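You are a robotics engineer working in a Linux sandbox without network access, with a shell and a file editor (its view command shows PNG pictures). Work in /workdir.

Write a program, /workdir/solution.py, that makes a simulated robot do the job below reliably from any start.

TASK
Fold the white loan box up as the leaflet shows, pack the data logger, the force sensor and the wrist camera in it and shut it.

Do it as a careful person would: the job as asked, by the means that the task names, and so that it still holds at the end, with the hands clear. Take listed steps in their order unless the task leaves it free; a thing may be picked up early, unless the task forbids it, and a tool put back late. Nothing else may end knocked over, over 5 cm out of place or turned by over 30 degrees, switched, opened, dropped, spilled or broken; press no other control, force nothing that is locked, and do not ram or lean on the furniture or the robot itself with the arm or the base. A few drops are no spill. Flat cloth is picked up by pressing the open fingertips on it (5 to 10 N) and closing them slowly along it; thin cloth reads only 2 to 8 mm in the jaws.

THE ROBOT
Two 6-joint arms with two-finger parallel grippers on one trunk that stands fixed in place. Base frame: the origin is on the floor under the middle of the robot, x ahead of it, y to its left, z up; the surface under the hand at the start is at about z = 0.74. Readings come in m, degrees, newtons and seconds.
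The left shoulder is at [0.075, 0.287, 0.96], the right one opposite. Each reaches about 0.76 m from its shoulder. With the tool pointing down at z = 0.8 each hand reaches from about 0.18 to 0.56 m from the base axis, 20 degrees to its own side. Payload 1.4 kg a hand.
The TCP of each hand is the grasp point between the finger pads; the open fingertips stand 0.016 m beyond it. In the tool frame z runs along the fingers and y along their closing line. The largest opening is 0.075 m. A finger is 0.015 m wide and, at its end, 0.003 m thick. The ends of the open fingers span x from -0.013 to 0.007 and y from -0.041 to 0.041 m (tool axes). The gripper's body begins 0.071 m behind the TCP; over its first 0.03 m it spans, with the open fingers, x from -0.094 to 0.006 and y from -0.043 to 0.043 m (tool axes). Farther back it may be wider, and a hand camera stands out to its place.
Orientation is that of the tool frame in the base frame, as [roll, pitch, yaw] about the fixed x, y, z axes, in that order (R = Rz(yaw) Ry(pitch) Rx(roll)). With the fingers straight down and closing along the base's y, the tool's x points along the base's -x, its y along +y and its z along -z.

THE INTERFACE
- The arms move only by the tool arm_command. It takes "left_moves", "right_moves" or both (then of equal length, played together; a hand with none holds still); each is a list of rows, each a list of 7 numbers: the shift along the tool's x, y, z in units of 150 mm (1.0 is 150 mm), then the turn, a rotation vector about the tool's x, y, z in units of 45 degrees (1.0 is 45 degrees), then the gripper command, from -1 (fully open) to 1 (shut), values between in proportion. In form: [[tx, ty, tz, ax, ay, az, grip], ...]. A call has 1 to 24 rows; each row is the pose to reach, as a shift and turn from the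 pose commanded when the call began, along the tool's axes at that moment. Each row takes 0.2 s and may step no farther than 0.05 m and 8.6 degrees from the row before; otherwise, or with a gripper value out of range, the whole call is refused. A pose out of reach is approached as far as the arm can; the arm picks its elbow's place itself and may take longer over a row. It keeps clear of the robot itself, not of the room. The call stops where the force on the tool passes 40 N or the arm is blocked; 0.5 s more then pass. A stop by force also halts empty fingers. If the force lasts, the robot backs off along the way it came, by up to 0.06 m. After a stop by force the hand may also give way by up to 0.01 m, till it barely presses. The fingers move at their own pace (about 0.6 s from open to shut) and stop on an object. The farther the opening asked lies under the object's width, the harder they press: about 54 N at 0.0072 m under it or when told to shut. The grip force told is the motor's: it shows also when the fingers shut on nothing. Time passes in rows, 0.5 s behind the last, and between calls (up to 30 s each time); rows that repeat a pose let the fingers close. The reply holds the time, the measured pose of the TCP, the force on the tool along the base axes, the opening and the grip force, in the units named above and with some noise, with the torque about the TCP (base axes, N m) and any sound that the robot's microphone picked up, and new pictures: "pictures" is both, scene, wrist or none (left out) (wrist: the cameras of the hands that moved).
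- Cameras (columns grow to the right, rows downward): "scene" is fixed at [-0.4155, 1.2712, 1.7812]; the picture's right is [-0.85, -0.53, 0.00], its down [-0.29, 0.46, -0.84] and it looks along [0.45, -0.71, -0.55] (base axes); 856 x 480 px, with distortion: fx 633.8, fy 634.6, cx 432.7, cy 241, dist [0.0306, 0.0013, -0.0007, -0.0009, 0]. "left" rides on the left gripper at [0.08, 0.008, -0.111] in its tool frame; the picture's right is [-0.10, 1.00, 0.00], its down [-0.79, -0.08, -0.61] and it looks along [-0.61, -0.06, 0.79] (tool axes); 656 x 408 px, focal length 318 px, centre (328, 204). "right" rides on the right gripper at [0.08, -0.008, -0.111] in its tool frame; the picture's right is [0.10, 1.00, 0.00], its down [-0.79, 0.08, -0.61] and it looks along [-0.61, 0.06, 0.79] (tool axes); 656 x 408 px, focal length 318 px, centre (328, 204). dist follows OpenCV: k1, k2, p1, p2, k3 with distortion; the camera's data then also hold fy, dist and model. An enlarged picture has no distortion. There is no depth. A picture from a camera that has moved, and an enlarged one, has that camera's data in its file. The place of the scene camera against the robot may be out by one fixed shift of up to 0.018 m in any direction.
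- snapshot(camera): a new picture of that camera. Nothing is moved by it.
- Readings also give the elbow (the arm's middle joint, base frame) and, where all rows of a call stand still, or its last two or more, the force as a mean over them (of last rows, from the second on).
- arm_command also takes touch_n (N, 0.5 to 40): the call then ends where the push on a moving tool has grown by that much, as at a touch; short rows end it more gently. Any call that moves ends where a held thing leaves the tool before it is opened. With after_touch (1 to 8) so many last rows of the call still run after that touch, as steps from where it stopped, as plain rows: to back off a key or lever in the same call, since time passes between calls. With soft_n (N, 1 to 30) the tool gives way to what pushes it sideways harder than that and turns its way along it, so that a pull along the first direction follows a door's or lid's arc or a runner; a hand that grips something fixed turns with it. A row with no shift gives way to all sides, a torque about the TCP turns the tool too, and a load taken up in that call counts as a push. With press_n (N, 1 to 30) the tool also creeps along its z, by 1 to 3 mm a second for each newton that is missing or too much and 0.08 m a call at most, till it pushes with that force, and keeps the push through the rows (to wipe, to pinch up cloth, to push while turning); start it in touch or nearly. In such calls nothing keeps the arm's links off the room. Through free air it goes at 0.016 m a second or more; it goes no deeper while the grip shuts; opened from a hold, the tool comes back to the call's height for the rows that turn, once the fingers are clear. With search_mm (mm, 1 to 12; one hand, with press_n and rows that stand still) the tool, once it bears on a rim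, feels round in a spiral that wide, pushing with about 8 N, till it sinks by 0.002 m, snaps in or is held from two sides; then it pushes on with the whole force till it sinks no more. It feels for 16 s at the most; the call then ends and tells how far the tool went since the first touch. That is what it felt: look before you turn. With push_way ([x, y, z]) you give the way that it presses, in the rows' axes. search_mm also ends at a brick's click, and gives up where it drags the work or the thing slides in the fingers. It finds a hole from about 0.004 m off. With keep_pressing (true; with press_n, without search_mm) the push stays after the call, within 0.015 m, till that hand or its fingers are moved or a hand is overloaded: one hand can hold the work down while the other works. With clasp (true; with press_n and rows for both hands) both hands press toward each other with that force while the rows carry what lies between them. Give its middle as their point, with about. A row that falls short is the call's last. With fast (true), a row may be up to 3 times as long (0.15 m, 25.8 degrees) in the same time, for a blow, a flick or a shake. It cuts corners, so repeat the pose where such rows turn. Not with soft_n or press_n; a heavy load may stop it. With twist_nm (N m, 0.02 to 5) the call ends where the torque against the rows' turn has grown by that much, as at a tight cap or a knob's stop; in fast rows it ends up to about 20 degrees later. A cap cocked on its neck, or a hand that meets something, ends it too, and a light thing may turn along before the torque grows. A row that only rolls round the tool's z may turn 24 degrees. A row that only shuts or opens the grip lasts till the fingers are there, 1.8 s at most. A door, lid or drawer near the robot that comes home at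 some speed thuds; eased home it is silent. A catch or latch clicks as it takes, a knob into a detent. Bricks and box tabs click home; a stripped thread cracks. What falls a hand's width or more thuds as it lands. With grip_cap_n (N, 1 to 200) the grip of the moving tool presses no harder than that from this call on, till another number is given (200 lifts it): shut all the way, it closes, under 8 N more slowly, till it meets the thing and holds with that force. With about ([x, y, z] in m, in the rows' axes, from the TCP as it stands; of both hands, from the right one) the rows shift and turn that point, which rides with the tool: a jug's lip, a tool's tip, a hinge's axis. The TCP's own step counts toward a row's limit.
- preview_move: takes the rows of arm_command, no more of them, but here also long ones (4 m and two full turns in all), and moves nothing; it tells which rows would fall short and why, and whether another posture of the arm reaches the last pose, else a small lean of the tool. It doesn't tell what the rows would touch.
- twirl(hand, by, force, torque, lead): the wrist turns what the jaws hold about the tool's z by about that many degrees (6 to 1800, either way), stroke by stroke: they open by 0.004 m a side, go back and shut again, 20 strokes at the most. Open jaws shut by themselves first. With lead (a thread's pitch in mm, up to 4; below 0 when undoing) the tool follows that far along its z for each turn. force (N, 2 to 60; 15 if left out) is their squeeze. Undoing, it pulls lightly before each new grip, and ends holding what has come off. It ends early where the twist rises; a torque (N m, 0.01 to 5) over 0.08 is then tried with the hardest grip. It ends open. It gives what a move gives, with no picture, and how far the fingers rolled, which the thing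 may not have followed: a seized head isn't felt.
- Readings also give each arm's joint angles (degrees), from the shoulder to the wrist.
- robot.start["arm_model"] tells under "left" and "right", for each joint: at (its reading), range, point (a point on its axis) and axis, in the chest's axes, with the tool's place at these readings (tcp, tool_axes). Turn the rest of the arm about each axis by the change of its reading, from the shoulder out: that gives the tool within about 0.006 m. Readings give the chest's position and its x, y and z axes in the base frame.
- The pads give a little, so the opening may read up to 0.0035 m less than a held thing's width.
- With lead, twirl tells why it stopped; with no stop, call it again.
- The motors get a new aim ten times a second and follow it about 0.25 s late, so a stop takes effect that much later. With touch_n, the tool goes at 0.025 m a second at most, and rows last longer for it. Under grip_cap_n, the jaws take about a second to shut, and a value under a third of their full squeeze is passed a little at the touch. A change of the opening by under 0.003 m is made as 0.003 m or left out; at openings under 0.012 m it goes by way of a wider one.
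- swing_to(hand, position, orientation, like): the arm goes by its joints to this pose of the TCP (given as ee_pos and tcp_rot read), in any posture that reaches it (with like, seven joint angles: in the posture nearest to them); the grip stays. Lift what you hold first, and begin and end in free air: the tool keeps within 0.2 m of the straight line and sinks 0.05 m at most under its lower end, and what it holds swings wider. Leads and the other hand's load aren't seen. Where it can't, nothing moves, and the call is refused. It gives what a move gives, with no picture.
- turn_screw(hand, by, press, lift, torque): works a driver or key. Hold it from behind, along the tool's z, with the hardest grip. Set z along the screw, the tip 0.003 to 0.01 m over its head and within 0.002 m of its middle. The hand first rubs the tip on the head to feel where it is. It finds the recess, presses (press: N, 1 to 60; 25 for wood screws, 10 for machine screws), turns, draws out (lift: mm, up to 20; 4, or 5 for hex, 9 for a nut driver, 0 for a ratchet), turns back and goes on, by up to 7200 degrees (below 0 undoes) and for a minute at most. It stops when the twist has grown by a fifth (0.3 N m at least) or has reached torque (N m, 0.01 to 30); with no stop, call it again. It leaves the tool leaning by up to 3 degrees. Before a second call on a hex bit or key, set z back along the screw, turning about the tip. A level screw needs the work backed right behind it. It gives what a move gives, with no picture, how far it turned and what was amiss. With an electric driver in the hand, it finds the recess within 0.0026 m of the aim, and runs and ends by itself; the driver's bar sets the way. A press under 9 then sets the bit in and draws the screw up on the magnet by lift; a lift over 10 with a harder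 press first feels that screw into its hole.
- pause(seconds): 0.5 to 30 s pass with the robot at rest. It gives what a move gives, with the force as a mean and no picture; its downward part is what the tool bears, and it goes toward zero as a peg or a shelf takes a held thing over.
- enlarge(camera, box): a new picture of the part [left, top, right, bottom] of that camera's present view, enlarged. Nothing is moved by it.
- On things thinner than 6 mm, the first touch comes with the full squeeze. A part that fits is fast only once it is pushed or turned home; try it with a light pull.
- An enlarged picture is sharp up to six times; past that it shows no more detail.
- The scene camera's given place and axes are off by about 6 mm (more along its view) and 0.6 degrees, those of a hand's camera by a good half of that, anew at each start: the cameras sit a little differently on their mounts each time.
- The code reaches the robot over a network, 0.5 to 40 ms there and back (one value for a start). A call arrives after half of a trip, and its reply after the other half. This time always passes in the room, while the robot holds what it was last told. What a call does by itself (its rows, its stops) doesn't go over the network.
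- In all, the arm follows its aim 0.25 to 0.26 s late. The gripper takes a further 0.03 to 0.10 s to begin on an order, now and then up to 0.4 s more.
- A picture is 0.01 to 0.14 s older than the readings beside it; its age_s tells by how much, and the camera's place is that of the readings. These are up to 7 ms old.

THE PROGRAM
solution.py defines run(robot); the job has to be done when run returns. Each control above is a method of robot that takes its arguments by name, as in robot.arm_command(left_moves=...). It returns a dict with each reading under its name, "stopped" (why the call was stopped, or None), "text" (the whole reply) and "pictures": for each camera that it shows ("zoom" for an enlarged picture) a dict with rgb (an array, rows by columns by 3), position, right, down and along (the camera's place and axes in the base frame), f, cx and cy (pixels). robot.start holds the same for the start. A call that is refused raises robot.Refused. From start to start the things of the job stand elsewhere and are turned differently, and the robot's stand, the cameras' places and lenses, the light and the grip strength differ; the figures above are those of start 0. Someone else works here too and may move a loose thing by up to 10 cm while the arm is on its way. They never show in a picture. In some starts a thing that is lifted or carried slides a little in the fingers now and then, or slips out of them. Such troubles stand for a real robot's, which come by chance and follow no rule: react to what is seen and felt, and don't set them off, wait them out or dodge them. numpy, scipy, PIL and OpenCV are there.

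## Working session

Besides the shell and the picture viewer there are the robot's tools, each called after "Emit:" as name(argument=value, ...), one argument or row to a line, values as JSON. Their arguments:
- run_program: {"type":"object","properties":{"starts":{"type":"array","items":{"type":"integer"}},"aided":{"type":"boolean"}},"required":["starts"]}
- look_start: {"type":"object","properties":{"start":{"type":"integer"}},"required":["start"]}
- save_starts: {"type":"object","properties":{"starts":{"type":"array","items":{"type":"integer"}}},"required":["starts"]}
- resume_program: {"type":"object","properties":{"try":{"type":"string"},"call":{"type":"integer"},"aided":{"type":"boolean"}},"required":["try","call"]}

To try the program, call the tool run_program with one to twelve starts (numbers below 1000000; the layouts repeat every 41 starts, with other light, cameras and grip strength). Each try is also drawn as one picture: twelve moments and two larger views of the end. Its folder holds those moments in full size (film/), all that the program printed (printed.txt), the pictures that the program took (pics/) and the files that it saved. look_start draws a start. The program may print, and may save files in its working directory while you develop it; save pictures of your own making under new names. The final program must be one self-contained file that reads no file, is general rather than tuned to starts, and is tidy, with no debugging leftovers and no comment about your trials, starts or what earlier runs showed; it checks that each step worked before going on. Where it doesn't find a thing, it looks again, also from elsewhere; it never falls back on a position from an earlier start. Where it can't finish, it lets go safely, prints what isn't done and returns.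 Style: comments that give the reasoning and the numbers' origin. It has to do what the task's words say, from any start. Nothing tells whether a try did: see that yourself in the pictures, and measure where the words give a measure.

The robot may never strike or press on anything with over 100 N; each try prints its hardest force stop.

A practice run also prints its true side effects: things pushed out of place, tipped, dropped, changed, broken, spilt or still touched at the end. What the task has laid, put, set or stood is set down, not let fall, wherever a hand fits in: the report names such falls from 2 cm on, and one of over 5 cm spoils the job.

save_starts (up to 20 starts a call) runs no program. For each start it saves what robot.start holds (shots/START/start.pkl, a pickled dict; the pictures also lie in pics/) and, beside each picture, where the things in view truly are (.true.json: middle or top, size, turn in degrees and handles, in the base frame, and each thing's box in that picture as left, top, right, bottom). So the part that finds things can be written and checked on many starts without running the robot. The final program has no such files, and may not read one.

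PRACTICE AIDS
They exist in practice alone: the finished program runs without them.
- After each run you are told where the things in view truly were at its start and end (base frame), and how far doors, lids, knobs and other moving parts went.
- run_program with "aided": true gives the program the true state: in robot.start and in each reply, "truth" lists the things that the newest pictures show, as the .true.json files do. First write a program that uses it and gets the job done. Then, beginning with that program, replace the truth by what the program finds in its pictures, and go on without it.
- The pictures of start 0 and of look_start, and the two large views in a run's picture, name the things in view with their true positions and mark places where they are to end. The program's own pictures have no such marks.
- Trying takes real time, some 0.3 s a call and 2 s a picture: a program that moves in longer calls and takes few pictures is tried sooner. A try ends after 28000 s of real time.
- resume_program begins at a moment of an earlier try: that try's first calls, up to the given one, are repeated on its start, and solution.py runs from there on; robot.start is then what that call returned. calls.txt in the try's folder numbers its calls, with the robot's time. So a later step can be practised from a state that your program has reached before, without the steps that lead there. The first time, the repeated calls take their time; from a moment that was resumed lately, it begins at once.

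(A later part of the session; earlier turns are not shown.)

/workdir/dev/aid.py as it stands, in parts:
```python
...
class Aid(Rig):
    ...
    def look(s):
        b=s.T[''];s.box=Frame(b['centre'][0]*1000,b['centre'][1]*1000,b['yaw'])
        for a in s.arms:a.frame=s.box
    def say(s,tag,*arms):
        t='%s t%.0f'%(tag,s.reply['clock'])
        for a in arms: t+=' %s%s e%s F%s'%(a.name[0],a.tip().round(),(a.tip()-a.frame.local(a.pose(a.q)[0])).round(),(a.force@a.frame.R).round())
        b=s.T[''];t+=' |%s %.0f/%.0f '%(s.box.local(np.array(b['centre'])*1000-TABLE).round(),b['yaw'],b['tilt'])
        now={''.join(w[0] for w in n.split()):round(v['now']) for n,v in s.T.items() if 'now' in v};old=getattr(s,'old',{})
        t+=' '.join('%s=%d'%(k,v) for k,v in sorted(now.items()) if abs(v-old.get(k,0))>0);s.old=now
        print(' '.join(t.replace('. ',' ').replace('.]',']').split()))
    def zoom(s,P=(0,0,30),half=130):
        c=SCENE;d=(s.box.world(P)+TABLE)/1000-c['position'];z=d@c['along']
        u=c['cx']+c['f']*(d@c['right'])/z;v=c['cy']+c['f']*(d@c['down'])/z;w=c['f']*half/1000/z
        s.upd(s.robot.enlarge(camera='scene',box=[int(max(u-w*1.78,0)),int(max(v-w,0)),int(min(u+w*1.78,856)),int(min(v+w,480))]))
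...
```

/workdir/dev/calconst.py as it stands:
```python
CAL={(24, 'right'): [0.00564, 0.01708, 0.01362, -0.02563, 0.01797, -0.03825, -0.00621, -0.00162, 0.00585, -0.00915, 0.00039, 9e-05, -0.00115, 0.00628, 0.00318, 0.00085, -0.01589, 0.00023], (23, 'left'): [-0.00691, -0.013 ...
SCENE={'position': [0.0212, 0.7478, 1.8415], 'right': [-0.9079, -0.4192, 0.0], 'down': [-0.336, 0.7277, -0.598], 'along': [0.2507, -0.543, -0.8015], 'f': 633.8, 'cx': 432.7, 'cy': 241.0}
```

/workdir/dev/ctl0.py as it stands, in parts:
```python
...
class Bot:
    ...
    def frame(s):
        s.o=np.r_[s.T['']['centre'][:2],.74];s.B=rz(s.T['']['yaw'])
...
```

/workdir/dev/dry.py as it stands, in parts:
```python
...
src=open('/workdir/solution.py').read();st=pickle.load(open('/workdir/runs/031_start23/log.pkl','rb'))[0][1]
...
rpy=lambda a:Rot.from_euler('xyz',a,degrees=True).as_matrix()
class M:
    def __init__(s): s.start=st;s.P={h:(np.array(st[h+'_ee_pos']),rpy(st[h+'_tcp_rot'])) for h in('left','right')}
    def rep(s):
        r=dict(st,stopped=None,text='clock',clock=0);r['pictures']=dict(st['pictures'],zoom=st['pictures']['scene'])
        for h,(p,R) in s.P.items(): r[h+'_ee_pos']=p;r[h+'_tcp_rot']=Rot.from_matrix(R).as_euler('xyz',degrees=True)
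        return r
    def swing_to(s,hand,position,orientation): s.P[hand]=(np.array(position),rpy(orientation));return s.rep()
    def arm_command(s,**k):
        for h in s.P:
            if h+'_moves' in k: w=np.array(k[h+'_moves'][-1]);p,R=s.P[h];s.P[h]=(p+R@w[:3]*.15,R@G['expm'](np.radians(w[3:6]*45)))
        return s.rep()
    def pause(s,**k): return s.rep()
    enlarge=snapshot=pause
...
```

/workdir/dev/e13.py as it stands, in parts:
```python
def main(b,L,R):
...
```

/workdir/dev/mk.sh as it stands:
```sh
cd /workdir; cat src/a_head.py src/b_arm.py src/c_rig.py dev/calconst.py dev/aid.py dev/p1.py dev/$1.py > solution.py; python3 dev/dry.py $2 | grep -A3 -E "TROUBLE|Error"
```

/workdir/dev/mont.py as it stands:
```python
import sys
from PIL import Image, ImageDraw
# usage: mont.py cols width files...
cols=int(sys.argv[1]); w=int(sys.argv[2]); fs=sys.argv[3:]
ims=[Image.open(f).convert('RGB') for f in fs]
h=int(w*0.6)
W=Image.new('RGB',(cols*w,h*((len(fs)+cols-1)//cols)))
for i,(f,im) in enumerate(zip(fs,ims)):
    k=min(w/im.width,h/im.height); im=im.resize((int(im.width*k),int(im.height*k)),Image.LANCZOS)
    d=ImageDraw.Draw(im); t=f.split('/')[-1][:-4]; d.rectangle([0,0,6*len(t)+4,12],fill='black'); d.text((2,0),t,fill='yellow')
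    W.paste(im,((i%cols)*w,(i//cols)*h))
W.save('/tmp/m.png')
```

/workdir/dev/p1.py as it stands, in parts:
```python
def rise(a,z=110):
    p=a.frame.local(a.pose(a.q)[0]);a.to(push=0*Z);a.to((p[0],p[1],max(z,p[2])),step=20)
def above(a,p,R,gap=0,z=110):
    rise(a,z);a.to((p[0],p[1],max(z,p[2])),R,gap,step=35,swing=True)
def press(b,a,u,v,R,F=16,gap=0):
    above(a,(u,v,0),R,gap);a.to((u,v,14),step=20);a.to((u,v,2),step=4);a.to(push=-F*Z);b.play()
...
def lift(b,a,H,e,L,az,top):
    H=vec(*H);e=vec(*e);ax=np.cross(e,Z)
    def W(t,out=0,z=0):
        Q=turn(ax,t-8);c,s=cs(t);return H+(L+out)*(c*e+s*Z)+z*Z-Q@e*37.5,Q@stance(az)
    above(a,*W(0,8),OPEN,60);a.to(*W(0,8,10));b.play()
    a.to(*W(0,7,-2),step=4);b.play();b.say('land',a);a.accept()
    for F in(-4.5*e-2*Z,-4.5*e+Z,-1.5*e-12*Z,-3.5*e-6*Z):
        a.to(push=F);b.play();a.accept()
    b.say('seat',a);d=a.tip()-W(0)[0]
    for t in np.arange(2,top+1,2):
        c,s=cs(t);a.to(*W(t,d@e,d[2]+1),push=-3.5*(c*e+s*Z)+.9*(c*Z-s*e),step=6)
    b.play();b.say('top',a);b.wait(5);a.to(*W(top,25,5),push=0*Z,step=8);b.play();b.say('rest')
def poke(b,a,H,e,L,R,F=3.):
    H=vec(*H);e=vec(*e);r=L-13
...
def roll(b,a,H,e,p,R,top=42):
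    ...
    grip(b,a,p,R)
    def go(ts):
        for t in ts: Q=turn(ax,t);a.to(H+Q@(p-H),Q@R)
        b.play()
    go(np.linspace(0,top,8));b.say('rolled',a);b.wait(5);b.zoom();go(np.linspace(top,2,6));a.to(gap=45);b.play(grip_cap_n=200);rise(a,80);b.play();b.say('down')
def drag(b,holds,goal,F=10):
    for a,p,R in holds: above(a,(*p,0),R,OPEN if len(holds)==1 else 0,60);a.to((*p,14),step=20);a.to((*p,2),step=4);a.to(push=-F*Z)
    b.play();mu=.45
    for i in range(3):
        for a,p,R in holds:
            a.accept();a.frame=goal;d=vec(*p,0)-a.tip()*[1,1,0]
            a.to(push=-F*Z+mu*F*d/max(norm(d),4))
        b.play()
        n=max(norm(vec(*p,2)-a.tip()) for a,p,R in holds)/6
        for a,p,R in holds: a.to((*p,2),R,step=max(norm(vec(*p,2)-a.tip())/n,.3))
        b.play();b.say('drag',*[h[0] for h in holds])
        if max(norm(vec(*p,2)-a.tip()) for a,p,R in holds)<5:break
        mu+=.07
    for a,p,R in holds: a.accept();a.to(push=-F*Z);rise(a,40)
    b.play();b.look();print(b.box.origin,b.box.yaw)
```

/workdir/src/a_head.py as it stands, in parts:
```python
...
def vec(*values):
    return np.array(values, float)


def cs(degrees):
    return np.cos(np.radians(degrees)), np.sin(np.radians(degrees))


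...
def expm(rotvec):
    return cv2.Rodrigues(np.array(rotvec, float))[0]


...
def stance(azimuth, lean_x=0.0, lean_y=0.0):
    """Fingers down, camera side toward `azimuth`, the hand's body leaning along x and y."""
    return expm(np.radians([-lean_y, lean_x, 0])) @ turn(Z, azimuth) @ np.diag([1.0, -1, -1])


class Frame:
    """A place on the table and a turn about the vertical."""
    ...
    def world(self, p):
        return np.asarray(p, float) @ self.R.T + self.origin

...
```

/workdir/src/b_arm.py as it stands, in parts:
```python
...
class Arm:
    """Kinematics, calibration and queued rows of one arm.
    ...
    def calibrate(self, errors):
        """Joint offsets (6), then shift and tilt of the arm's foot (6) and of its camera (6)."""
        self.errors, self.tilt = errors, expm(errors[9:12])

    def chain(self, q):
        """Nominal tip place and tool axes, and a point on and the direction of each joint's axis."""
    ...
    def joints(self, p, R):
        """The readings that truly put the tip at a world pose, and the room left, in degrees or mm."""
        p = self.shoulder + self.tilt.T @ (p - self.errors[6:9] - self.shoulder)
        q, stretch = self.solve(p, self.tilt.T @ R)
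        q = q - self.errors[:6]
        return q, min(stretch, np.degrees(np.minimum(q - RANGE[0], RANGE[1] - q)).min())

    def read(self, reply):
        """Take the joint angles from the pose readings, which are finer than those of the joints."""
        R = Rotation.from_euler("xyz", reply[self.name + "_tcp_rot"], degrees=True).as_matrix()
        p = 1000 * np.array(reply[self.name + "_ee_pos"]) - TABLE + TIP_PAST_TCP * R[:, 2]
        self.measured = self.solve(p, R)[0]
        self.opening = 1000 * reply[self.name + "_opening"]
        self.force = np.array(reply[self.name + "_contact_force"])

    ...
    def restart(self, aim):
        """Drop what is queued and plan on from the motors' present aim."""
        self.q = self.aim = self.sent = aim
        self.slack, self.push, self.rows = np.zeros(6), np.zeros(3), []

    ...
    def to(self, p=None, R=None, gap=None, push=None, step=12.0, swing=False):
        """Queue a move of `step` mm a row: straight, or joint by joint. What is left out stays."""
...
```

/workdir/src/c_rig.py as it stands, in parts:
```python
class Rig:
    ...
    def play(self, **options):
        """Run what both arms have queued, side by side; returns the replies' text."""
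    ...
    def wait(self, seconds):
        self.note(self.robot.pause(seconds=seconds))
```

View /workdir/runs/034_start23/film.png

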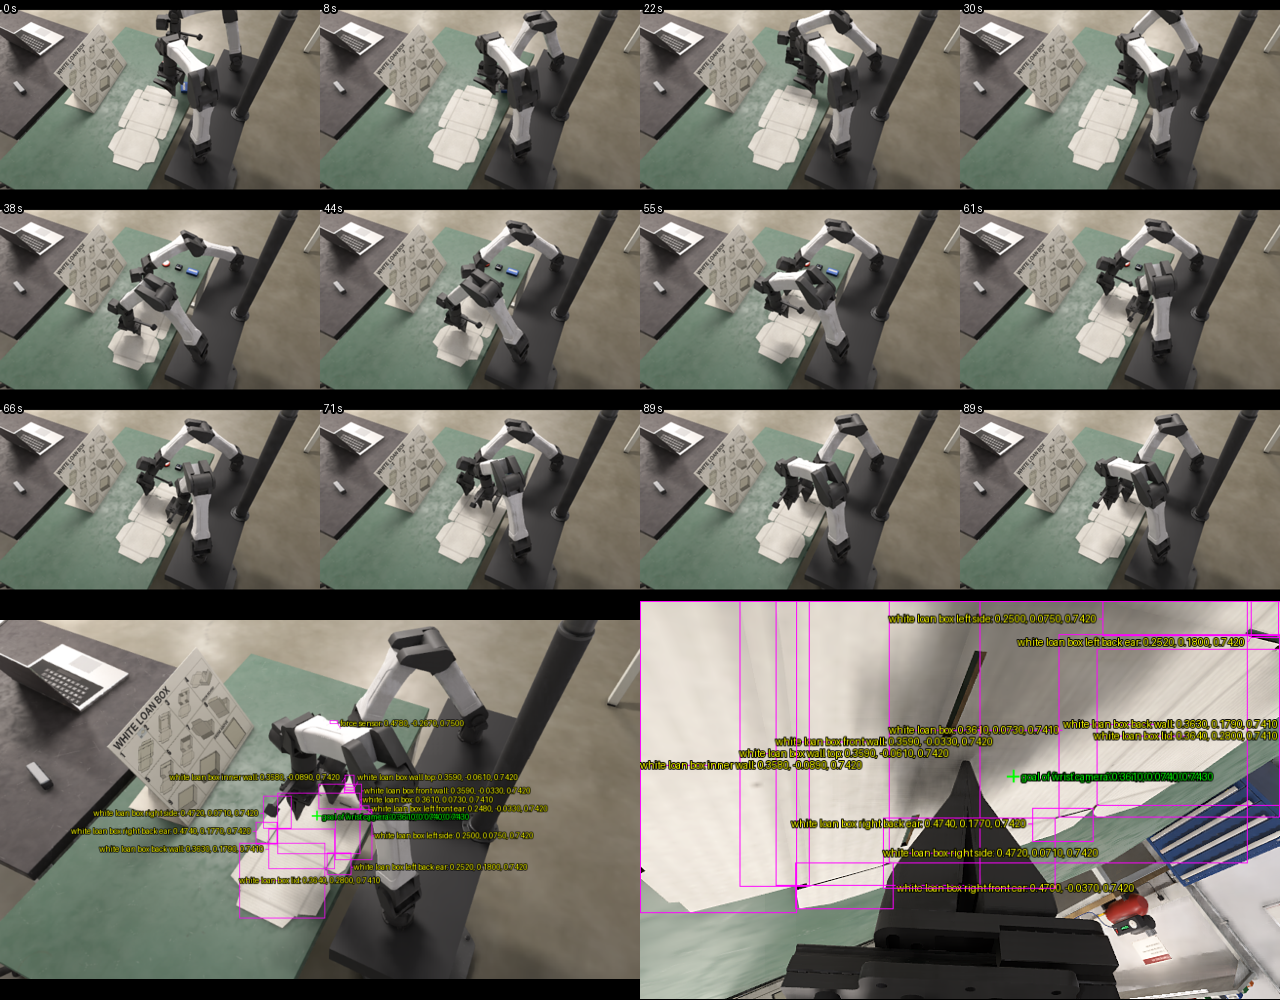

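```bash
cd /workdir && cat dev/e9.py && sed -n 1,200p dev/ctl0.py | head -120; cat runs/034_start23/calls.txt | tail -25 | cut -c1-150
```

```text
def main(robot):
    b=Bot(robot,23);b.home()
    RH=ori(180,-18,-35)
    RL=ori(180,0,8);O=-RL[:,1]*37.5
    b.go(l=[(O+(0,330,100),RL,-1)],r=[((0,-50,120),RH,1)],step=30,say=False)
    b.go(l=[(O+(0,330,10),)],r=[((0,112,15),)],step=20,say=False);b.settle('lr',1)
    b.go(r=[((0,112,2),),(None,None,None,(0,0,-14))],step=4,tag='press')
    f=3.;L=193
    b.go(l=[(O+(0,329,-2),)],step=4,say=False);b.here('l')
    def st(): w=b.where('l')-O;return ' [%.0f %.0f F%.0f,%.0f a%.0f]'%(w[1],w[2],(b.B.T@b.last['left_contact_force'])[1],b.last['left_contact_force'][2],b.T['lid']['now'])
    b.go(l=[(None,None,None,(0,-f-1,-4)),(None,None,None,(0,-f-1,-1))],say=False);t=st();b.here('l')
    b.go(l=[(None,None,None,(0,-f-1,1))],say=False);t+=st();b.here('l')
    w=b.where('l')-O;w[1]=324
    def W(a,out=0,f=3.5,T=.9):
        R=ori(180,0,8-a*1.1);c,s=cs(a);return (w+[0,-L+(L+out)*c,(L+out)*s]-R[:,1]*37.5,R,None,(0,-f*c-T*s,T*c-f*s))
    for AA in ((2,4,8),(12,16),(20,24),(28,32),(38,44),(50,54)):
        b.go(l=[W(a) for a in AA],step=12,say=False);O=-W(AA[-1])[1][:,1]*37.5;t+=st()
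    b.go(l=[W(54,25,0,0)],step=10,say=False);print(t);b.say('rest');b.wait(10)
    b.go(l=[((0,280,190),ori(180))],step=20,say=False)
    a=b.T['lid']['now']
    if a<10:return
    b.frame();b.zoom((0,80,30),.2)
    b.go(r=[((0,100,30),None,None,(0,0,0)),((0,-230,200),ori(180,0,-45))],l=[((0,215,150),ori(180,0,15),1)],step=25,say=False)
    b.go(l=[((0,130+80*cs(x)[0],3+80*cs(x)[1]),) for x in np.linspace(a+10,0,5)]+[(None,None,None,(0,0,-14))],step=8,tag='seesaw');b.zoom((0,0,60),.2)
    T=b.T[''];b.B=rz(T['yaw'])@rv([-np.radians(T['tilt']),0,0]);b.o=np.array(T['centre'])
    for s,az in((-1,0),(1,180)):
        R0=ori(az,0,-90)
        P=lambda a,v:((s*(86.5+27*cs(a)[0]),v,27*cs(a)[1]),rv([0,-s*np.radians(a),0])@R0)
        b.go(r=[((s*113,-240,30),R0,-1)],joint=True,say=False)
        b.go(r=[P(0,-160)],say=False);b.go(r=[P(0,-108)],say=False);b.settle('r',1)
        b.go(r=[(None,None,1)],tag='grip',pictures='wrist')
        b.go(r=[P(a,-108) for a in range(10,111,10)],hold=1,tag='roll');b.zoom((0,-50,30),.15)
        b.go(r=[P(a,-108) for a in (100,90,80)]+[(None,None,-.3)],say=False);b.go(r=[P(80,-200)],tag='free')
    b.wait(20);b.zoom((0,0,30),.15)
import json,pickle,time
np.set_printoptions(precision=1,suppress=True,linewidth=200)
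DOWN=np.diag([1.,-1.,-1.])
def rz(a): return rv([0,0,np.radians(a)])
def rpy(a): return Rot.from_euler('xyz',a,degrees=True).as_matrix()
def ori(az,lu=0,lv=0):
    "camera side toward az; body leans toward (lu,lv) degrees"
    return rv(np.radians([-lv,lu,0]))@rz(az)@DOWN
TIP=np.array([0,0,.016])
DEAD=np.radians([.3,1.3,.95,.8,.7,.6]); KP=np.array([80,80,80,10,10,10.])
LOG=[]
class Arm:
    def __init__(s,h,st,cal):
        s.h=h;s.K=Kin(st['arm_model'][h]);s.cal=np.array(cal);s.off=np.zeros(6);s.g=-1;s.dead=DEAD.copy();s.F=np.zeros(3)
        s.q=s.K.q0.copy();s.sync(st)
    def readq(s,r): return s.K.ik(np.array(r[s.h+'_ee_pos']),rpy(r[s.h+'_tcp_rot']),np.radians(r[s.h+'_joint angles'])[J6])
    def sync(s,r): s.q=s.readq(r);s.cmd=s.K.fk(s.q);s.off*=0;s.qc=s.q
    def true(s,q):
        p,R=s.K.fk(q+s.cal[:6]);B=rv(s.cal[15:18]);return s.K.pt[0]+B@(p+R@TIP-s.K.pt[0])+s.cal[12:15],B@R
    def inv(s,p,R,q):
        B=rv(s.cal[15:18]);R=B.T@R;p=B.T@(p-s.cal[12:15]-s.K.pt[0])+s.K.pt[0]-R@TIP
        return s.K.ik(p,R,s.K.seed(p,R))-s.cal[:6]
class Bot:
    def __init__(s,robot,st):
        s.r=robot;s.last=robot.start;s.A={h[0]:Arm(h,robot.start,CAL[st,h]) for h in('left','right')}
        s.T={};s.upd(robot.start);s.frame();LOG.append(('start',dict(robot.start),None))
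    def upd(s,r):
        s.seen={t['name'].replace('white loan box','').strip():t for t in r['truth']};s.T.update(s.seen)
    def frame(s):
        s.o=np.r_[s.T['']['centre'][:2],.74];s.B=rz(s.T['']['yaw'])
    def go(s,step=12,turn=7,hold=0,tag='',say=True,joint=False,**ways):
        "ways: l=[(p_mm,R,grip,F),...]; None keeps"
        kw={k:ways.pop(k) for k in list(ways) if k not in'lr'}
        st={};rows={k:[] for k in ways}
        for k in ways:
            a=s.A[k];st[k]=(*a.true(a.q),a.g,a.F)
        for i in range(max(len(w) for w in ways.values())):
            en={};n=1
            for k,w in ways.items():
                w=(tuple(w[i])+(None,)*4)[:4] if i<len(w) else (None,)*4
                en[k]=(st[k][0] if w[0] is None else s.o+s.B@np.array(w[0])/1000,st[k][1] if w[1] is None else s.B@w[1],st[k][2] if w[2] is None else w[2],st[k][3] if w[3] is None else s.B@np.array(w[3],float))
                n=max(n,int(np.ceil(np.linalg.norm(en[k][0]-st[k][0])*1000/step)),int(np.ceil(np.degrees(np.linalg.norm(logR(en[k][1]@st[k][1].T)))/turn)),int(np.linalg.norm(en[k][3]-st[k][3])/4))
            for k in ways:
                a=s.A[k];(p0,R0,g0,F0),(p1,R1,g1,F1)=st[k],en[k]
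                qa=a.q;qb=a.inv(p1,R1,a.q)
                for j in range(1,n+1):
                    t=j/n;q=qa+(qb-qa)*t if joint else a.inv(p0+(p1-p0)*t,rv(logR(R1@R0.T)*t)@R0,a.q)
                    if (not joint or j==n) and np.linalg.norm(a.true(q)[0]-(p0+(p1-p0)*t))>.002 or np.any(q<a.K.lim[:,0]) or np.any(q>a.K.lim[:,1]): print('IK fail',tag,k,s.B.T@(p0+(p1-p0)*t-s.o)*1000,np.degrees(q));raise Halt()
                    a.off=np.clip(a.off+8*(q-a.q),-a.dead,a.dead);a.q=q;a.g=g0+(g1-g0)*t;a.F=F0+(F1-F0)*t
                    rows[k].append((q+a.off+a.K.fk(q,True)[2][:3].T@a.F/KP,a.g))
            st=en
        out={k:[] for k in ways}
        for i in range(len(rows[k])+hold):
            n=1
            for k in ways:
                a=s.A[k];q=rows[k][min(i,len(rows[k])-1)][0];(p0,R0),(p1,R1)=a.K.fk(a.qc),a.K.fk(q)
                n=max(n,int(np.ceil(np.linalg.norm(p1-p0)/.047)),int(np.ceil(np.degrees(np.linalg.norm(logR(R1@R0.T)))/8.4)))
            for k in ways:
                a=s.A[k];q,g=rows[k][min(i,len(rows[k])-1)]
                out[k]+=[(*a.K.fk(a.qc+(q-a.qc)*j/n),g) for j in range(1,n+1)];a.qc=q
        N=len(out[k]);pics=kw.pop('pictures',None)
        for i in range(0,N,24):
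            arg={}
            for k,P in out.items():
                a=s.A[k];p0,R0=a.cmd
                arg[a.h+'_moves']=[[float(x) for x in (*(R0.T@(p-p0)/.15),*(np.degrees(logR(R0.T@R))/45),g)] for p,R,g in P[i:i+24]];a.cmd=P[i:i+24][-1][:2]
            if pics and i+24>=N:arg['pictures']=pics
            r=s.last=s.r.arm_command(**arg,**kw);s.upd(r);LOG.append((tag,dict(r),{k:(a.q,a.qc) for k,a in s.A.items()}))
            ex=[l for l in r['text'].split('\n') if not l.startswith(('clock','left_','right_','chest','left joints allow','right joints allow'))]
            if ex:print('  !!',tag,ex)
            if r['stopped'] or 'out of reach' in r['text']:
                s.say(tag,ways);raise Halt()
        if say:s.say(tag,ways)
    def home(s):
        for k,a in s.A.items():
            p=a.cmd[0]+[0,0,.01];e=[180,0,180]
            s.last=s.r.swing_to(hand=a.h,position=[float(x) for x in p],orientation=e)
            a.cmd=(p,rpy(e));a.q=a.qc=a.K.ik(*a.cmd)
    def settle(s,ks,n=2,tol=.8):
        for i in range(n):
            if all(np.linalg.norm(s.A[k].true(s.A[k].q)[0]-s.A[k].true(s.A[k].readq(s.last))[0])<tol/1000 for k in ks):break
            for k in ks:
                a=s.A[k];q=a.readq(s.last);e=a.q-q;pull=a.qc-q
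                for j in range(6):
                    if abs(e[j])<.001:continue
                    if e[j]*pull[j]>0 and abs(pull[j])>a.dead[j]: a.dead[j]=min(abs(pull[j]),2*DEAD[j])
                    a.off[j]=a.dead[j]*np.sign(e[j])
            s.go(**{k:[()] for k in ks},hold=1,say=False)
    def here(s,k): a=s.A[k];a.q=a.readq(s.last);a.off*=0
    def where(s,k):
        a=s.A[k];return s.B.T@(a.true(a.readq(s.last))[0]-s.o)*1000
    def say(s,tag,ks=''):
        t='%s t%.0f'%(tag,s.last['clock'])
        for k in ks:
            a=s.A[k];t+=' %s%s e%s F%s'%(k,s.where(k),s.where(k)-s.B.T@(a.true(a.q)[0]-s.o)*1000,s.B.T@s.last[a.h+'_contact_force'])
        b=s.T[''];t+=' | box%s %.0f/%.0f '%(s.B.T@(b['centre']-s.o)*1000,b['yaw'],b['tilt'])
        t+=' '.join('%s=%.0f'%(''.join(w[0] for w in n.split()),v['now']) for n,v in sorted(s.seen.items()) if abs(v.get('now',0))>.6)
        print(' '.join(t.split()))
    def wait(s,t): s.last=s.r.pause(seconds=t);s.upd(s.last);s.say('wait')
    def zoom(s,P=(0,0,30),half=.15):
        c=SCENE or s.r.start['pictures']['scene']; d=s.o+s.B@np.array(P)/1000-c['position']; z=d@c['along']
        u=c['cx']+c['f']*(d@c['right'])/z; v=c['cy']+c['f']*(d@c['down'])/z; w=c['f']*half/z
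        r=s.r.enlarge(camera='scene',box=[int(max(u-w*1.78,0)),int(max(v-w,0)),int(min(u+w*1.78,856)),int(min(v+w,480))]);s.upd(r)
        LOG.append(('zoom',dict(r),None))
SCENE=None
class Halt(Exception):pass
def run(robot):
    try: main(robot)
    except Halt: print('halted')
    finally:
        for t,r,c in LOG: r['pictures']={k:{a:b for a,b in v.items() if a!='rgb'} for k,v in r.get('pictures',{}).items()}
        pickle.dump(LOG,open('log.pkl','wb'))
def cs(a): return np.cos(np.radians(a)),np.sin(np.radians(a))
18 37.7 s arm_command
19 38.8 s arm_command
20 41.5 s arm_command
21 42.7 s arm_command
22 44.0 s arm_command
23 45.2 s arm_command
24 46.5 s arm_command
25 48.6 s arm_command
26 50.1 s arm_command
27 55.5 s arm_command
28 56.2 s arm_command
29 60.8 s arm_command
30 62.1 s arm_command
31 63.0 s arm_command
32 63.8 s arm_command
33 65.1 s arm_command
34 66.1 s arm_command
35 71.4 s arm_command
36 74.3 s arm_command
37 79.9 s pause
38 81.2 s arm_command
39 81.3 s enlarge
40 83.6 s arm_command
41 88.6 s arm_command
42 88.6 s enlarge
```

```bash
cd /workdir && python3 - <<'EOF'
import re
s=open('dev/dry.py').read()
s=s.replace('''        for h in s.P:
            if h+'_moves' in k: w=np.array(k[h+'_moves'][-1]);p,R=s.P[h];s.P[h]=(p+R@w[:3]*.15,R@G['expm'](np.radians(w[3:6]*45)))
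''','''        P0=dict(s.P);best=[1e9,1e9]
        for i in range(len(k.get('left_moves',k.get('right_moves')))):
            C={}
            for h in s.P:
                if h+'_moves' in k: w=np.array(k[h+'_moves'][i]);p,R=P0[h];s.P[h]=(p+R@w[:3]*.15,R@G['expm'](np.radians(w[3:6]*45)));s.g[h]=(1-w[6])*37.5
                p,R=s.P[h];C[h]=c=cloud(s.g[h])@R.T+p*1000+16*R[:,2]-[0,0,740]
                best[0]=min(best[0],np.hypot(np.maximum(c[:,0]-150,0),np.maximum(abs(c[:,2]-126.5)-26.5,0)).min())
            best[1]=min(best[1],cdist(C['left'],C['right']).min())
        if best[0]<16 or best[1]<22:print('CLOSE shelf %.0f hands %.0f'%tuple(best),[(f.name,f.lineno-N0) for f in traceback.extract_stack() if 'solution' in f.filename][1:-1])
''').replace("s.start=st;","s.start=st;s.g={'left':75,'right':75};").replace("class M:",'''import traceback,functools
from scipy.spatial.distance import cdist
N0=src[:src.index('def main(')].count('\\n')
@functools.lru_cache(None)
def cloud(g):
    P=[]
    for z,x0,t in((0,-5.5,2),(-15,-19,5),(-30,-33,8),(-51,-52,16),(-68,-94,24),(-74,-94,42),(-104,-94,42)):
        y=max(t,min(t,25)+g/2);P+=[(x,yy,z) for x in np.linspace(x0,6,5) for yy in np.linspace(-y,y,5)]
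    P+=[(-44+28.5*np.cos(a),28.5*np.sin(a),z) for a in np.arange(8)*np.pi/4 for z in(-125,-150,-180,-212)]
    P+=[(88+a,b,-138+c) for a in(-14,14) for b in(-20,20) for c in(-14,14)]+[(x,0,-130) for x in(0,25,50)]
    return np.array(P)
class M:''')
open('dev/dry.py','w').write(s)
EOF
sed -i 's/TROUBLE|Error/TROUBLE|Error|CLOSE/; s/-A3 //' dev/mk.sh; sh dev/mk.sh e13 360,71,-1; cat dev/plan_view.py | head -40; python3 -c "
import pickle;d=pickle.load(open('/workdir/dev/lay.pkl','rb'));print(d[23].keys())"
```

```text
CLOSE shelf 26 hands 20 [('main', 10)]
import json,glob,pickle,numpy as np,cv2
T=pickle.load(open('dev/trueposes.pkl','rb'))
exec(open('dev/kin.py').read());exec(open('dev/vis0.py').read())
tiles=[];LAY=[]
S=200
for i in range(41):
    d={}
    for f in glob.glob('shots/%d/**/*.true.json'%i,recursive=True):
        j=json.load(open(f));j=j if isinstance(j,list) else j.get('things',j)
        for t in j: d[t['name']]=t
    LAY.append(d)
    c=pickle.load(open('shots/%d/start.pkl'%i,'rb'))['pictures']['scene']
    p,R,K=camof(c)
    Y,X=np.meshgrid(.75-np.arange(int(1.3*S))/S,.95-np.arange(int(.9*S))/S)
    uv=proj(p,R,K,np.stack([X,Y,0*X+.74],-1)).astype('f4')
    im=cv2.remap(np.ascontiguousarray(c['rgb'][...,::-1]),uv[...,0],uv[...,1],cv2.INTER_LINEAR)
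    px=lambda P:np.int32(np.c_[(.75-P[:,1])*S,(.95-P[:,0])*S])
    def box(t,col):
        a=np.radians(t['yaw']);B=np.array([[np.cos(a),-np.sin(a)],[np.sin(a),np.cos(a)]])
        cv2.polylines(im,[px(np.array([(1,1),(1,-1),(-1,-1),(-1,1)])*np.array(t['size'][:2])/2@B.T+t['centre'][:2])],True,col)
    for n,col in(('leaflet',(0,255,255)),('data logger',(255,0,0)),('force sensor',(0,0,255)),('wrist camera',(255,0,255))):
        if n in d: box(d[n],col)
    for y in(-.3,.3):cv2.circle(im,tuple(int(v) for v in px(np.array([[.06,y]]))[0]),3,(0,128,255),-1)
    cv2.circle(im,tuple(int(v) for v in px(np.array([[.35,0]]))[0]),2,(0,0,255),-1)
    cv2.putText(im,str(i),(2,12),0,.45,(0,255,255));tiles.append(im)
pickle.dump(LAY,open('dev/lay.pkl','wb'))
tiles.append(0*im)
cv2.imwrite('/tmp/m.png',np.vstack([np.hstack(tiles[r*6:r*6+6]) for r in range(7)]))
dict_keys(['white loan box', 'data logger', 'white loan box inside', 'force sensor', 'wrist camera', 'white loan box inner wall', 'white loan box left side', 'white loan box wall top', 'white loan box left front ear', 'white loan box left back ear', 'white loan box front wall', 'white loan box back wall', 'white loan box left lid wing', 'white loan box right front ear', 'white loan box lid', 'white loan box right side'])
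```

```bash
cd /workdir && cat > /tmp/t.py <<'EOF'
exec(open('src/a_head.py').read());exec(open('src/b_arm.py').read());exec(open('dev/calconst.py').read())
np.set_printoptions(precision=0,suppress=True)
def mk(name):
    a=Arm(name,vec(60,300 if name=='left' else -300,220));c=np.array(CAL[23,name]);B=expm(c[15:18]);d=vec(0,0,40.9)
    a.calibrate(np.r_[c[:6],c[12:15]*1000+B@d-d,c[15:18],c[6:9]*1000,c[9:12]]);a.frame=Frame(360,71,-1);return a
a=mk('right');q=a.joints(a.frame.world((-5,-55,14)),stance(190,-15,-30))[0];a.restart(q);a.to((-5,-55,2));a.to(push=-20*Z)
for q in(a.q,a.aim):
    p,R,P,_=a.chain(q);print(np.degrees(q),p,'cam',p+R@[88,0,-138],'wrist',P[5],'j4',P[3],'elbow',P[2])
a=mk('left');q=a.joints(a.frame.world((0,120,150)),stance(90))[0]
p,R,P,_=a.chain(q);print(np.degrees(q),p,'cam',p+R@[88,0,-138],'wrist',P[5],'j4',P[3],'elbow',P[2])
EOF
python3 /tmp/t.py; ls runs/034_start23/film runs/034_start23/pics
```

```text
[ 40.  35. 123. -13.  76.  32.] [349.  26.  13.] cam [230. -57.  89.] wrist [339. -69. 174.] j4 [306. -97. 235.] elbow [ 191. -192.  437.]
[ 40.  42. 127.  -1.  82.  30.] [273. -62. -65.] cam [ 178. -110.   59.] wrist [304. -97. 117.] j4 [ 292. -107.  189.] elbow [ 210. -175.  418.]
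[ 27.  17. 102.  62.  91. -60.] [360. 192. 154.] cam [355. 278. 293.] wrist [362. 145. 335.] j4 [363. 145. 409.] elbow [145. 256. 473.]
runs/034_start23/film:
00_0s.png
01_8s.png
02_22s.png
03_30s.png
04_38s.png
05_44s.png
06_55s.png
07_61s.png
08_66s.png
09_71s.png
10_89s.png
11_89s.png

runs/034_start23/pics:
000_left.json
000_left.png
000_right.json
000_right.png
000_scene.json
000_scene.png
004_right.json
004_right.png
015_right.json
015_right.png
051_zoom.json
051_zoom.png
055_zoom.json
055_zoom.png
```

```bash
cd /workdir && sed -i 's/np.maximum(abs(c\[:,2\]-126.5)-26.5,0)/np.maximum(c[:,2]-153,0)/' dev/dry.py && sed -i 's/b.play();mu=.45/b.play();mu=.22/; s/for a,p,R in holds)<5:break/for a,p,R in holds)<7:break/' dev/p1.py && cat > dev/e13.py <<'EOF'
def main(b,L,R):
    drag(b,[(L,(0,150),stance(180)),(R,(0,-110),stance(180))],Frame(388,80,0))
    rise(L);b.play()
    press(b,R,115,-45,stance(200,-20,-25),14);b.say('hold',R)
    lift(b,L,(86.5,40,0),-X,222.2,90,36);b.zoom()
    above(L,(0,160,0),stance(90),0,150);rise(R,60);b.play();b.look();b.say('free')
    press(b,R,-5,-55,stance(230,-10,-25),14)
    poke(b,L,(86.5,45,0),X,49.2,stance(90));b.zoom();rise(R);b.play()
EOF
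sh dev/mk.sh e13 388,80,0
```

```text
TROUBLE the left hand cannot reach [308. 120. 150.] [296, 363, 302, 300, 202]
```

```bash
cd /workdir && sed -i 's/above(L,(0,160,0),stance(90),0,150)/L.to((-60,60,150),stance(90));above(L,(0,160,0),stance(90),0,150)/' dev/e13.py && sh dev/mk.sh e13 388,80,0
```

```text
CLOSE shelf 89 hands 17 [('main', 8), ('poke', -25)]
CLOSE shelf 96 hands 11 [('main', 8)]
```

Emit:
resume_program(
  try="034_start23",
  call=26,
  aided=true,
)

```text
start 23: the program ran to its end; ended at 112 s after 28 calls; force stops 0; side effects: loan box is still touched; picture: runs/035_start23/film.png
truly, at the start (base frame, m): white loan box middle [0.402, 0.118, 0.741], turned 7.0 degrees; data logger middle [0.292, -0.13, 0.75], turned -66.0 degrees; white loan box inside top [0.402, 0.12, 0.743], turned 7.0 degrees; force sensor middle [0.478, -0.267, 0.75], turned 37.0 degrees; wrist camera middle [0.465, -0.187, 0.75], turned -157.0 degrees; white loan box inner wall middle [0.421, -0.042, 0.741], turned to 0.0 degrees (shut 90.0, open 0.0); white loan box left side middle [0.292, 0.105, 0.741], turned to 0.0 degrees (shut 90.0, open 0.0); white loan box wall top middle [0.418, -0.015, 0.741], turned to -0.0 degrees (shut 90.0, open 0.0); white loan box left front ear middle [0.304, -0.001, 0.741], turned to -0.0 degrees (shut 90.0, open 0.0); white loan box left back ear middle [0.28, 0.21, 0.741], turned to 0.0 degrees (shut 90.0, open 0.0); white loan box front wall middle [0.415, 0.013, 0.741], turned to -0.0 degrees (shut 90.0, open 0.0); white loan box back wall middle [0.39, 0.224, 0.741], turned to -0.0 degrees (shut 90.0, open 0.0); white loan box left lid wing middle [0.278, 0.315, 0.741], turned to 0.0 degrees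 (shut 90.0, open 0.0); white loan box right front ear middle [0.525, 0.024, 0.741], turned to -0.0 degrees (shut 90.0, open 0.0); white loan box lid middle [0.378, 0.324, 0.741], turned to 0.0 degrees (shut 90.0, open 0.0); white loan box right side middle [0.513, 0.131, 0.741], turned to 0.0 degrees (shut 90.0, open 0.0)
truly, at the end (base frame, m): white loan box middle [0.386, 0.079, 0.741], turned -1.0 degrees; data logger middle [0.294, -0.268, 0.75], turned -179.0 degrees; white loan box inside top [0.386, 0.08, 0.743], turned -1.0 degrees; force sensor middle [0.478, -0.267, 0.75], turned 37.0 degrees; wrist camera middle [0.387, -0.268, 0.75], turned 180.0 degrees; white loan box front wall middle [0.384, -0.028, 0.742], turned to 0.2 degrees (shut 90.0, open 0.0); white loan box wall top middle [0.384, -0.056, 0.742], turned to 0.0 degrees (shut 90.0, open 0.0); white loan box right back ear middle [0.498, 0.183, 0.745], turned to 0.0 degrees (shut 90.0, open 0.0); white loan box right side middle [0.497, 0.077, 0.745], turned to 7.7 degrees (shut 90.0, open 0.0); white loan box inner wall middle [0.384, -0.083, 0.742], turned to -0.0 degrees (shut 90.0, open 0.0); white loan box back wall middle [0.387, 0.185, 0.741], turned to -0.0 degrees (shut 90.0, open 0.0); white loan box left front ear middle [0.273, -0.027, 0.742], turned to 0.3 degrees (shut 90.0, open 0.0); white loan box left side middle [0.275, 0.08, 0.742], turned to 0.5 degrees (shut 90.0, open 0.0); white loan box right front ear middle [0.495, -0.03, 0.745], turned to 0.2 degrees (shut 90.0, open 0.0); white loan box right lid wing middle [0.489, 0.288, 0.742], turned to 1.3 degrees (shut 90.0, open 0.0); white loan box lid middle [0.388, 0.286, 0.742], turned to 0.0 degrees (shut 90.0, open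 0.0)
truly, parts that move: white loan box inner wall turns from 90 (shut) to 0 (open) degrees: 0 at the start, 0 to 0 on the way, -0 at the end; white loan box left side turns from 90 (shut) to 0 (open) degrees: 0 at the start, 0 to 4.4 on the way, 0.5 at the end; white loan box wall top turns from 90 (shut) to 0 (open) degrees: -0 at the start, -0 to 0.1 on the way, 0 at the end; white loan box left front ear turns from 90 (shut) to 0 (open) degrees: -0 at the start, -0.3 to 0.3 on the way, 0.3 at the end; white loan box left back ear turns from 90 (shut) to 0 (open) degrees: 0 at the start, -0.3 to 0.1 on the way, 0.1 at the end; white loan box front wall turns from 90 (shut) to 0 (open) degrees: -0 at the start, -0 to 1.9 on the way, 0.2 at the end; white loan box back wall turns from 90 (shut) to 0 (open) degrees: -0 at the start, -0 to 6.4 on the way, -0 at the end; white loan box left lid wing turns from 90 (shut) to 0 (open) degrees: 0 at the start, 0 to 0.1 on the way, 0 at the end
drag t57 l[-21 145 1] e[-21 -5 -1] F[-6 -2 11] r[ -27 -120 0] e[-27 -10 -2] F[-7 -2 11] |[3 1 1] -1/0
drag t60 l[ -7 149 1] e[-7 -1 -1] F[-3 -1 10] r[ -11 -117 2] e[-11 -7 -0] F[-3 -1 8] |[16 4 2] -1/0
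drag t62 l[ 3 151 1] e[ 3 1 -1] F[-4 -1 9] r[ -2 -113 2] e[-2 -3 -0] F[-2 -1 9] |[25 6 2] -1/0
[385.  77.   0.] -1.0
hold t71 r[108 -46 -1] e[-7 -1 -3] F[ 0 1 19] |[1 1 2] 0/0
land t76 l[-107 42 3] e[-1 2 0] F[-1 -1 6] |[1 1 2] 0/0
seat t80 l[-96 41 5] e[0 0 0] F[-3 -0 8] |[1 1 2] 0/0
top t89 l[-34 35 102] e[ 24 -5 -11] F[-3 1 0] |[1 1 4] -1/2 rs=2
rest t96 |[1 1 4] -1/2
free t98 |[0 0 2] -1/0 rlw=1 rs=5
  !! ['left hand out of reach, approached as far as the arm can: row 22 (row 22: the arm would meet the other arm; short by 0.005 m and 0.0 degrees)']
TROUBLE a move fell short [296, 365, 332, 256]
end t112 l[77 54 36] e[0 0 0] F[8 1 0] r[ -9 -58 0] e[-4 -3 -2] F[-0 -1 20] |[0 0 1] -1/0 rs=8
```

```bash
cd /workdir && ls runs/035_start23/film runs/035_start23/pics; python3 dev/mont.py 2 640 runs/035_start23/film/0[5-8]* runs/035_start23/pics/*zoom.png; tail -22 runs/035_start23/calls.txt
```

```text
runs/035_start23/film:
00_0s.png
01_8s.png
02_22s.png
03_30s.png
04_44s.png
05_50s.png
06_62s.png
07_71s.png
08_86s.png
09_94s.png
10_112s.png
11_112s.png

runs/035_start23/pics:
063_zoom.json
063_zoom.png
070_zoom.json
070_zoom.png
33 59.5 s arm_command
34 60.4 s arm_command
35 61.7 s arm_command
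36 63.7 s arm_command
37 65.2 s arm_command
38 70.6 s arm_command
39 75.1 s arm_command
40 76.5 s arm_command
41 77.4 s arm_command
42 78.1 s arm_command
43 79.5 s arm_command
44 80.4 s arm_command
45 85.8 s arm_command
46 88.7 s arm_command
47 94.3 s pause
48 95.6 s arm_command
49 95.7 s enlarge
50 98.4 s arm_command
51 103.4 s arm_command
52 106.9 s arm_command
53 111.9 s arm_command
54 111.9 s enlarge
```

View /tmp/m.png

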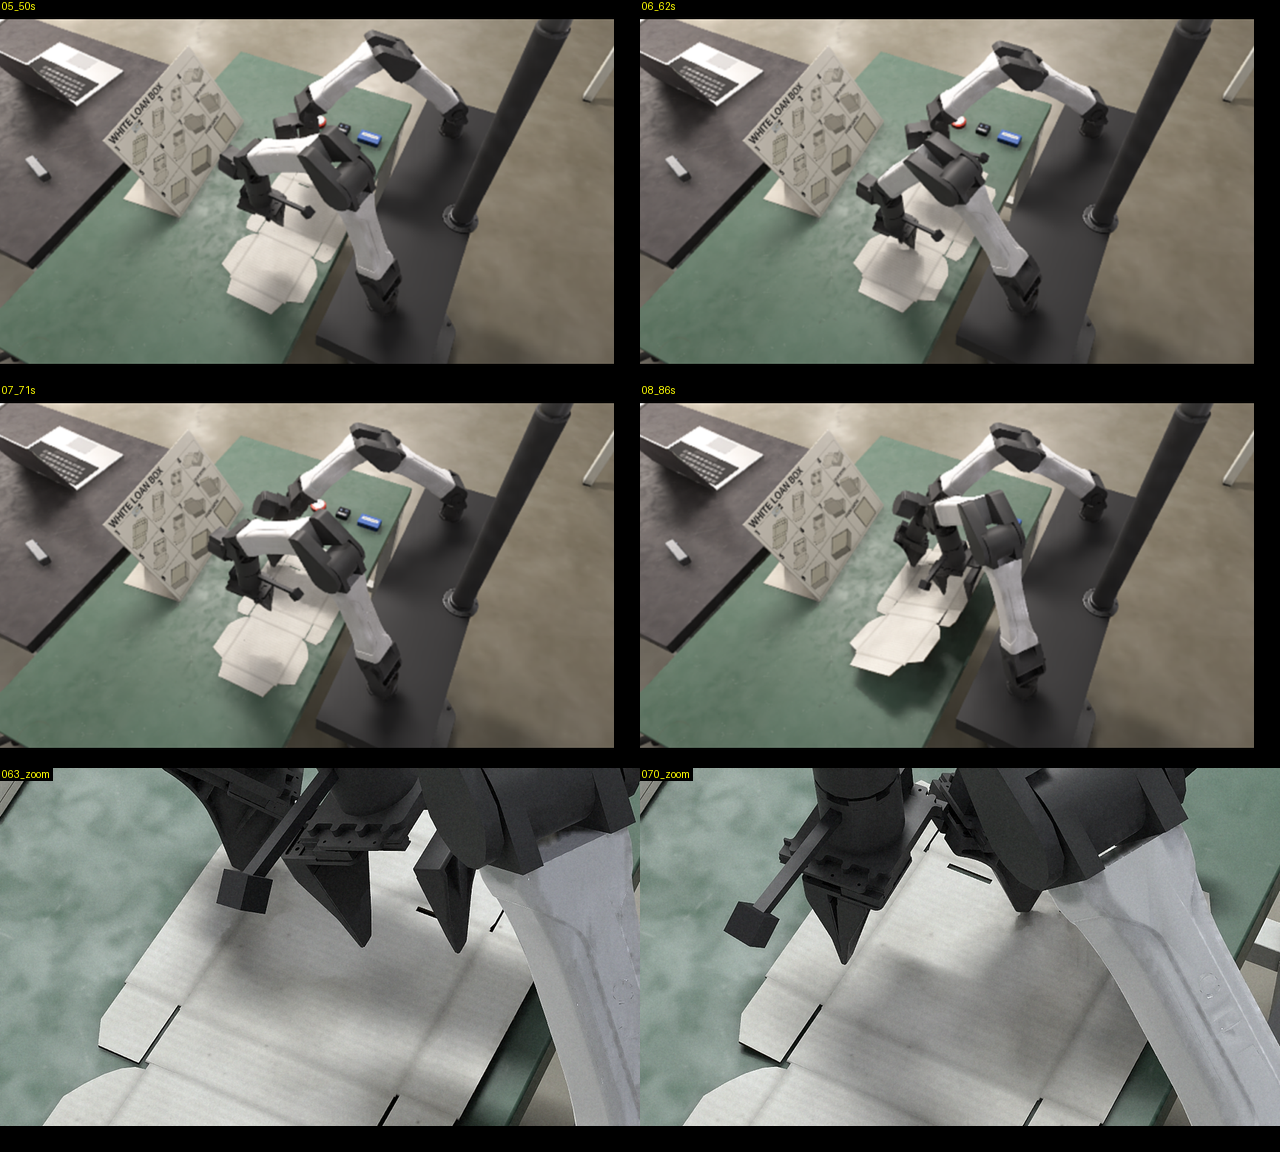

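```bash
cd /workdir && python3 - <<'EOF'
s=open('dev/p1.py').read()
s=s.replace("""    for t in np.arange(2,top+1,2):
        c,s=cs(t);a.to(*W(t,d@e,d[2]+1),push=-3.5*(c*e+s*Z)+.9*(c*Z-s*e),step=6)
    b.play();b.say('top',a);b.wait(5);a.to(*W(top,25,5),push=0*Z,step=8);b.play();b.say('rest')
""","""    def go(ts):
        for t in ts: c,s=cs(t);a.to(*W(t,d@e,d[2]+1),push=-3.5*(c*e+s*Z)+.9*(c*Z-s*e),step=18)
        b.play();b.say('at %d'%t,a)
    go([1,2]+list(range(4,top+1,4)));b.wait(4);b.say('held');go(range(top-4,11,-4));a.to(*W(10,20),push=0*Z,step=8);b.play();b.say('rest')
""")
open('dev/p1.py','w').write(s)
EOF
cat > dev/e14.py <<'EOF'
def main(b,L,R):
    rise(L);b.play()
    press(b,R,115,-50,stance(200,-20,-30),14);b.say('hold',R)
    lift(b,L,(86.5,50,0),-X,222.2,90,28)
    lift(b,L,(86.5,50,0),-X,222.2,90,36)
    above(L,(0,160,0),stance(90),0,150);rise(R,60);b.play();b.look();b.say('free')
    press(b,R,-5,-60,stance(230,-10,-30),14)
    poke(b,L,(86.5,45,0),X,49.2,stance(90,0,20));b.zoom();L.to((60,160,120));b.play();rise(R);b.play()
EOF
sh dev/mk.sh e14 385,77,0
```

```text
(no output)
```

Emit:
resume_program(
  try="035_start23",
  call=36,
  aided=true,
)

```text
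start 23: the program ran to its end; ended at 143 s after 35 calls; force stops 0; side effects: none; picture: runs/036_start23/film.png
truly, at the start (base frame, m): white loan box middle [0.402, 0.118, 0.741], turned 7.0 degrees; data logger middle [0.292, -0.13, 0.75], turned -66.0 degrees; white loan box inside top [0.402, 0.12, 0.743], turned 7.0 degrees; force sensor middle [0.478, -0.267, 0.75], turned 37.0 degrees; wrist camera middle [0.465, -0.187, 0.75], turned -157.0 degrees; white loan box inner wall middle [0.421, -0.042, 0.741], turned to 0.0 degrees (shut 90.0, open 0.0); white loan box left side middle [0.292, 0.105, 0.741], turned to 0.0 degrees (shut 90.0, open 0.0); white loan box wall top middle [0.418, -0.015, 0.741], turned to -0.0 degrees (shut 90.0, open 0.0); white loan box left front ear middle [0.304, -0.001, 0.741], turned to -0.0 degrees (shut 90.0, open 0.0); white loan box left back ear middle [0.28, 0.21, 0.741], turned to 0.0 degrees (shut 90.0, open 0.0); white loan box front wall middle [0.415, 0.013, 0.741], turned to -0.0 degrees (shut 90.0, open 0.0); white loan box back wall middle [0.39, 0.224, 0.741], turned to -0.0 degrees (shut 90.0, open 0.0); white loan box left lid wing middle [0.278, 0.315, 0.741], turned to 0.0 degrees (shut 90.0, open 0.0); white loan box right front ear middle [0.525, 0.024, 0.741], turned to -0.0 degrees (shut 90.0, open 0.0); white loan box lid middle [0.378, 0.324, 0.741], turned to 0.0 degrees (shut 90.0, open 0.0); white loan box right side middle [0.513, 0.131, 0.741], turned to 0.0 degrees (shut 90.0, open 0.0)
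truly, at the end (base frame, m): white loan box middle [0.385, 0.088, 0.742], turned 0.0 degrees; data logger middle [0.294, -0.268, 0.75], turned -179.0 degrees; white loan box inside top [0.385, 0.089, 0.743], turned 0.0 degrees; wrist camera middle [0.387, -0.268, 0.75], turned 180.0 degrees; white loan box front wall middle [0.385, -0.019, 0.742], turned to 0.9 degrees (shut 90.0, open 0.0); white loan box wall top middle [0.385, -0.047, 0.742], turned to -0.6 degrees (shut 90.0, open 0.0); white loan box right back ear middle [0.494, 0.194, 0.75], turned to 0.0 degrees (shut 90.0, open 0.0); white loan box right lid wing middle [0.485, 0.298, 0.742], turned to 1.4 degrees (shut 90.0, open 0.0); white loan box inner wall middle [0.385, -0.074, 0.742], turned to -0.7 degrees (shut 90.0, open 0.0); white loan box lid middle [0.384, 0.295, 0.742], turned to 0.0 degrees (shut 90.0, open 0.0); white loan box back wall middle [0.385, 0.194, 0.741], turned to -0.0 degrees (shut 90.0, open 0.0); white loan box left front ear middle [0.274, -0.02, 0.742], turned to 0.7 degrees (shut 90.0, open 0.0); white loan box right front ear middle [0.495, -0.02, 0.75], turned to 0.7 degrees (shut 90.0, open 0.0); white loan box left side middle [0.274, 0.087, 0.742], turned to 1.3 degrees (shut 90.0, open 0.0); white loan box right side middle [0.495, 0.088, 0.75], turned to 19.6 degrees (shut 90.0, open 0.0); white loan box lid flap middle [0.384, 0.391, 0.742], turned to -0.0 degrees (shut 90.0, open 0.0)
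truly, parts that move: white loan box inner wall turns from 90 (shut) to 0 (open) degrees: 0 at the start, -1.1 to 0 on the way, -0.7 at the end; white loan box left side turns from 90 (shut) to 0 (open) degrees: 0 at the start, 0 to 8.8 on the way, 1.3 at the end; white loan box wall top turns from 90 (shut) to 0 (open) degrees: -0 at the start, -2.5 to 0.1 on the way, -0.6 at the end; white loan box left front ear turns from 90 (shut) to 0 (open) degrees: -0 at the start, -0.2 to 0.7 on the way, 0.7 at the end; white loan box left back ear turns from 90 (shut) to 0 (open) degrees: 0 at the start, -0.3 to 1.1 on the way, 1.1 at the end; white loan box front wall turns from 90 (shut) to 0 (open) degrees: -0 at the start, -0 to 2.3 on the way, 0.9 at the end; white loan box back wall turns from 90 (shut) to 0 (open) degrees: -0 at the start, -0 to 8.1 on the way, -0 at the end; white loan box left lid wing turns from 90 (shut) to 0 (open) degrees: 0 at the start, 0 to 0.1 on the way, 0 at the end
hold t72 r[109 -50 -1] e[-6 0 -3] F[-0 -2 18] |[1 1 2] 0/0
land t78 l[-107 52 3] e[-1 2 -0] F[-0 0 5] |[1 1 2] 0/0
seat t82 l[-96 51 5] e[0 0 0] F[-3 0 7] |[1 1 2] 0/0
at 28 t84 l[-71 53 87] e[ 1 3 -4] F[-6 2 0] |[11 2 40] -1/26 bw=7 fw=2 ls=5 rs=26
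held t89 |[1 2 3] -1/1 bw=0 fw=0 ls=0 rs=1
at 12 t90 l[-73 46 45] e[18 -4 1] F[ 1 -0 -1] |[1 2 3] -1/1
rest t92 |[1 2 3] -1/1
land t95 l[-107 51 3] e[-2 1 -0] F[-1 -1 7] |[1 2 3] -1/1
seat t99 l[-95 49 5] e[0 0 0] F[-2 1 8] |[1 2 3] -1/1
at 36 t102 l[-56 52 106] e[ 1 2 -6] F[-7 2 -0] |[19 5 49] -3/32 bw=8 fw=1 iw=-1 ls=9 rfe=1 rs=32 wt=-2
held t106 |[19 6 49] -3/32
at 12 t108 l[-84 55 44] e[6 5 1] F[-0 -1 -0] |[ 8 7 20] -4/12 bw=2 fw=2 ls=2 rs=12
rest t110 |[ 7 8 13] -4/7 bw=1 ls=1 rs=8
free t112 |[0 0 2] -4/0 bw=0 fw=1 lbe=1 rlw=1 rs=11 wt=-1
poked t127 l[37 52 14] e[-24 7 -12] F[ 3 -1 -0] |[-6 4 1] 0/0 lfe=1 rs=20
held t135 l[30 54 10] e[-31 9 -16] F[ 2 0 -0] |[-6 4 1] 0/0
free t137 |[-6 4 1] 0/0
```

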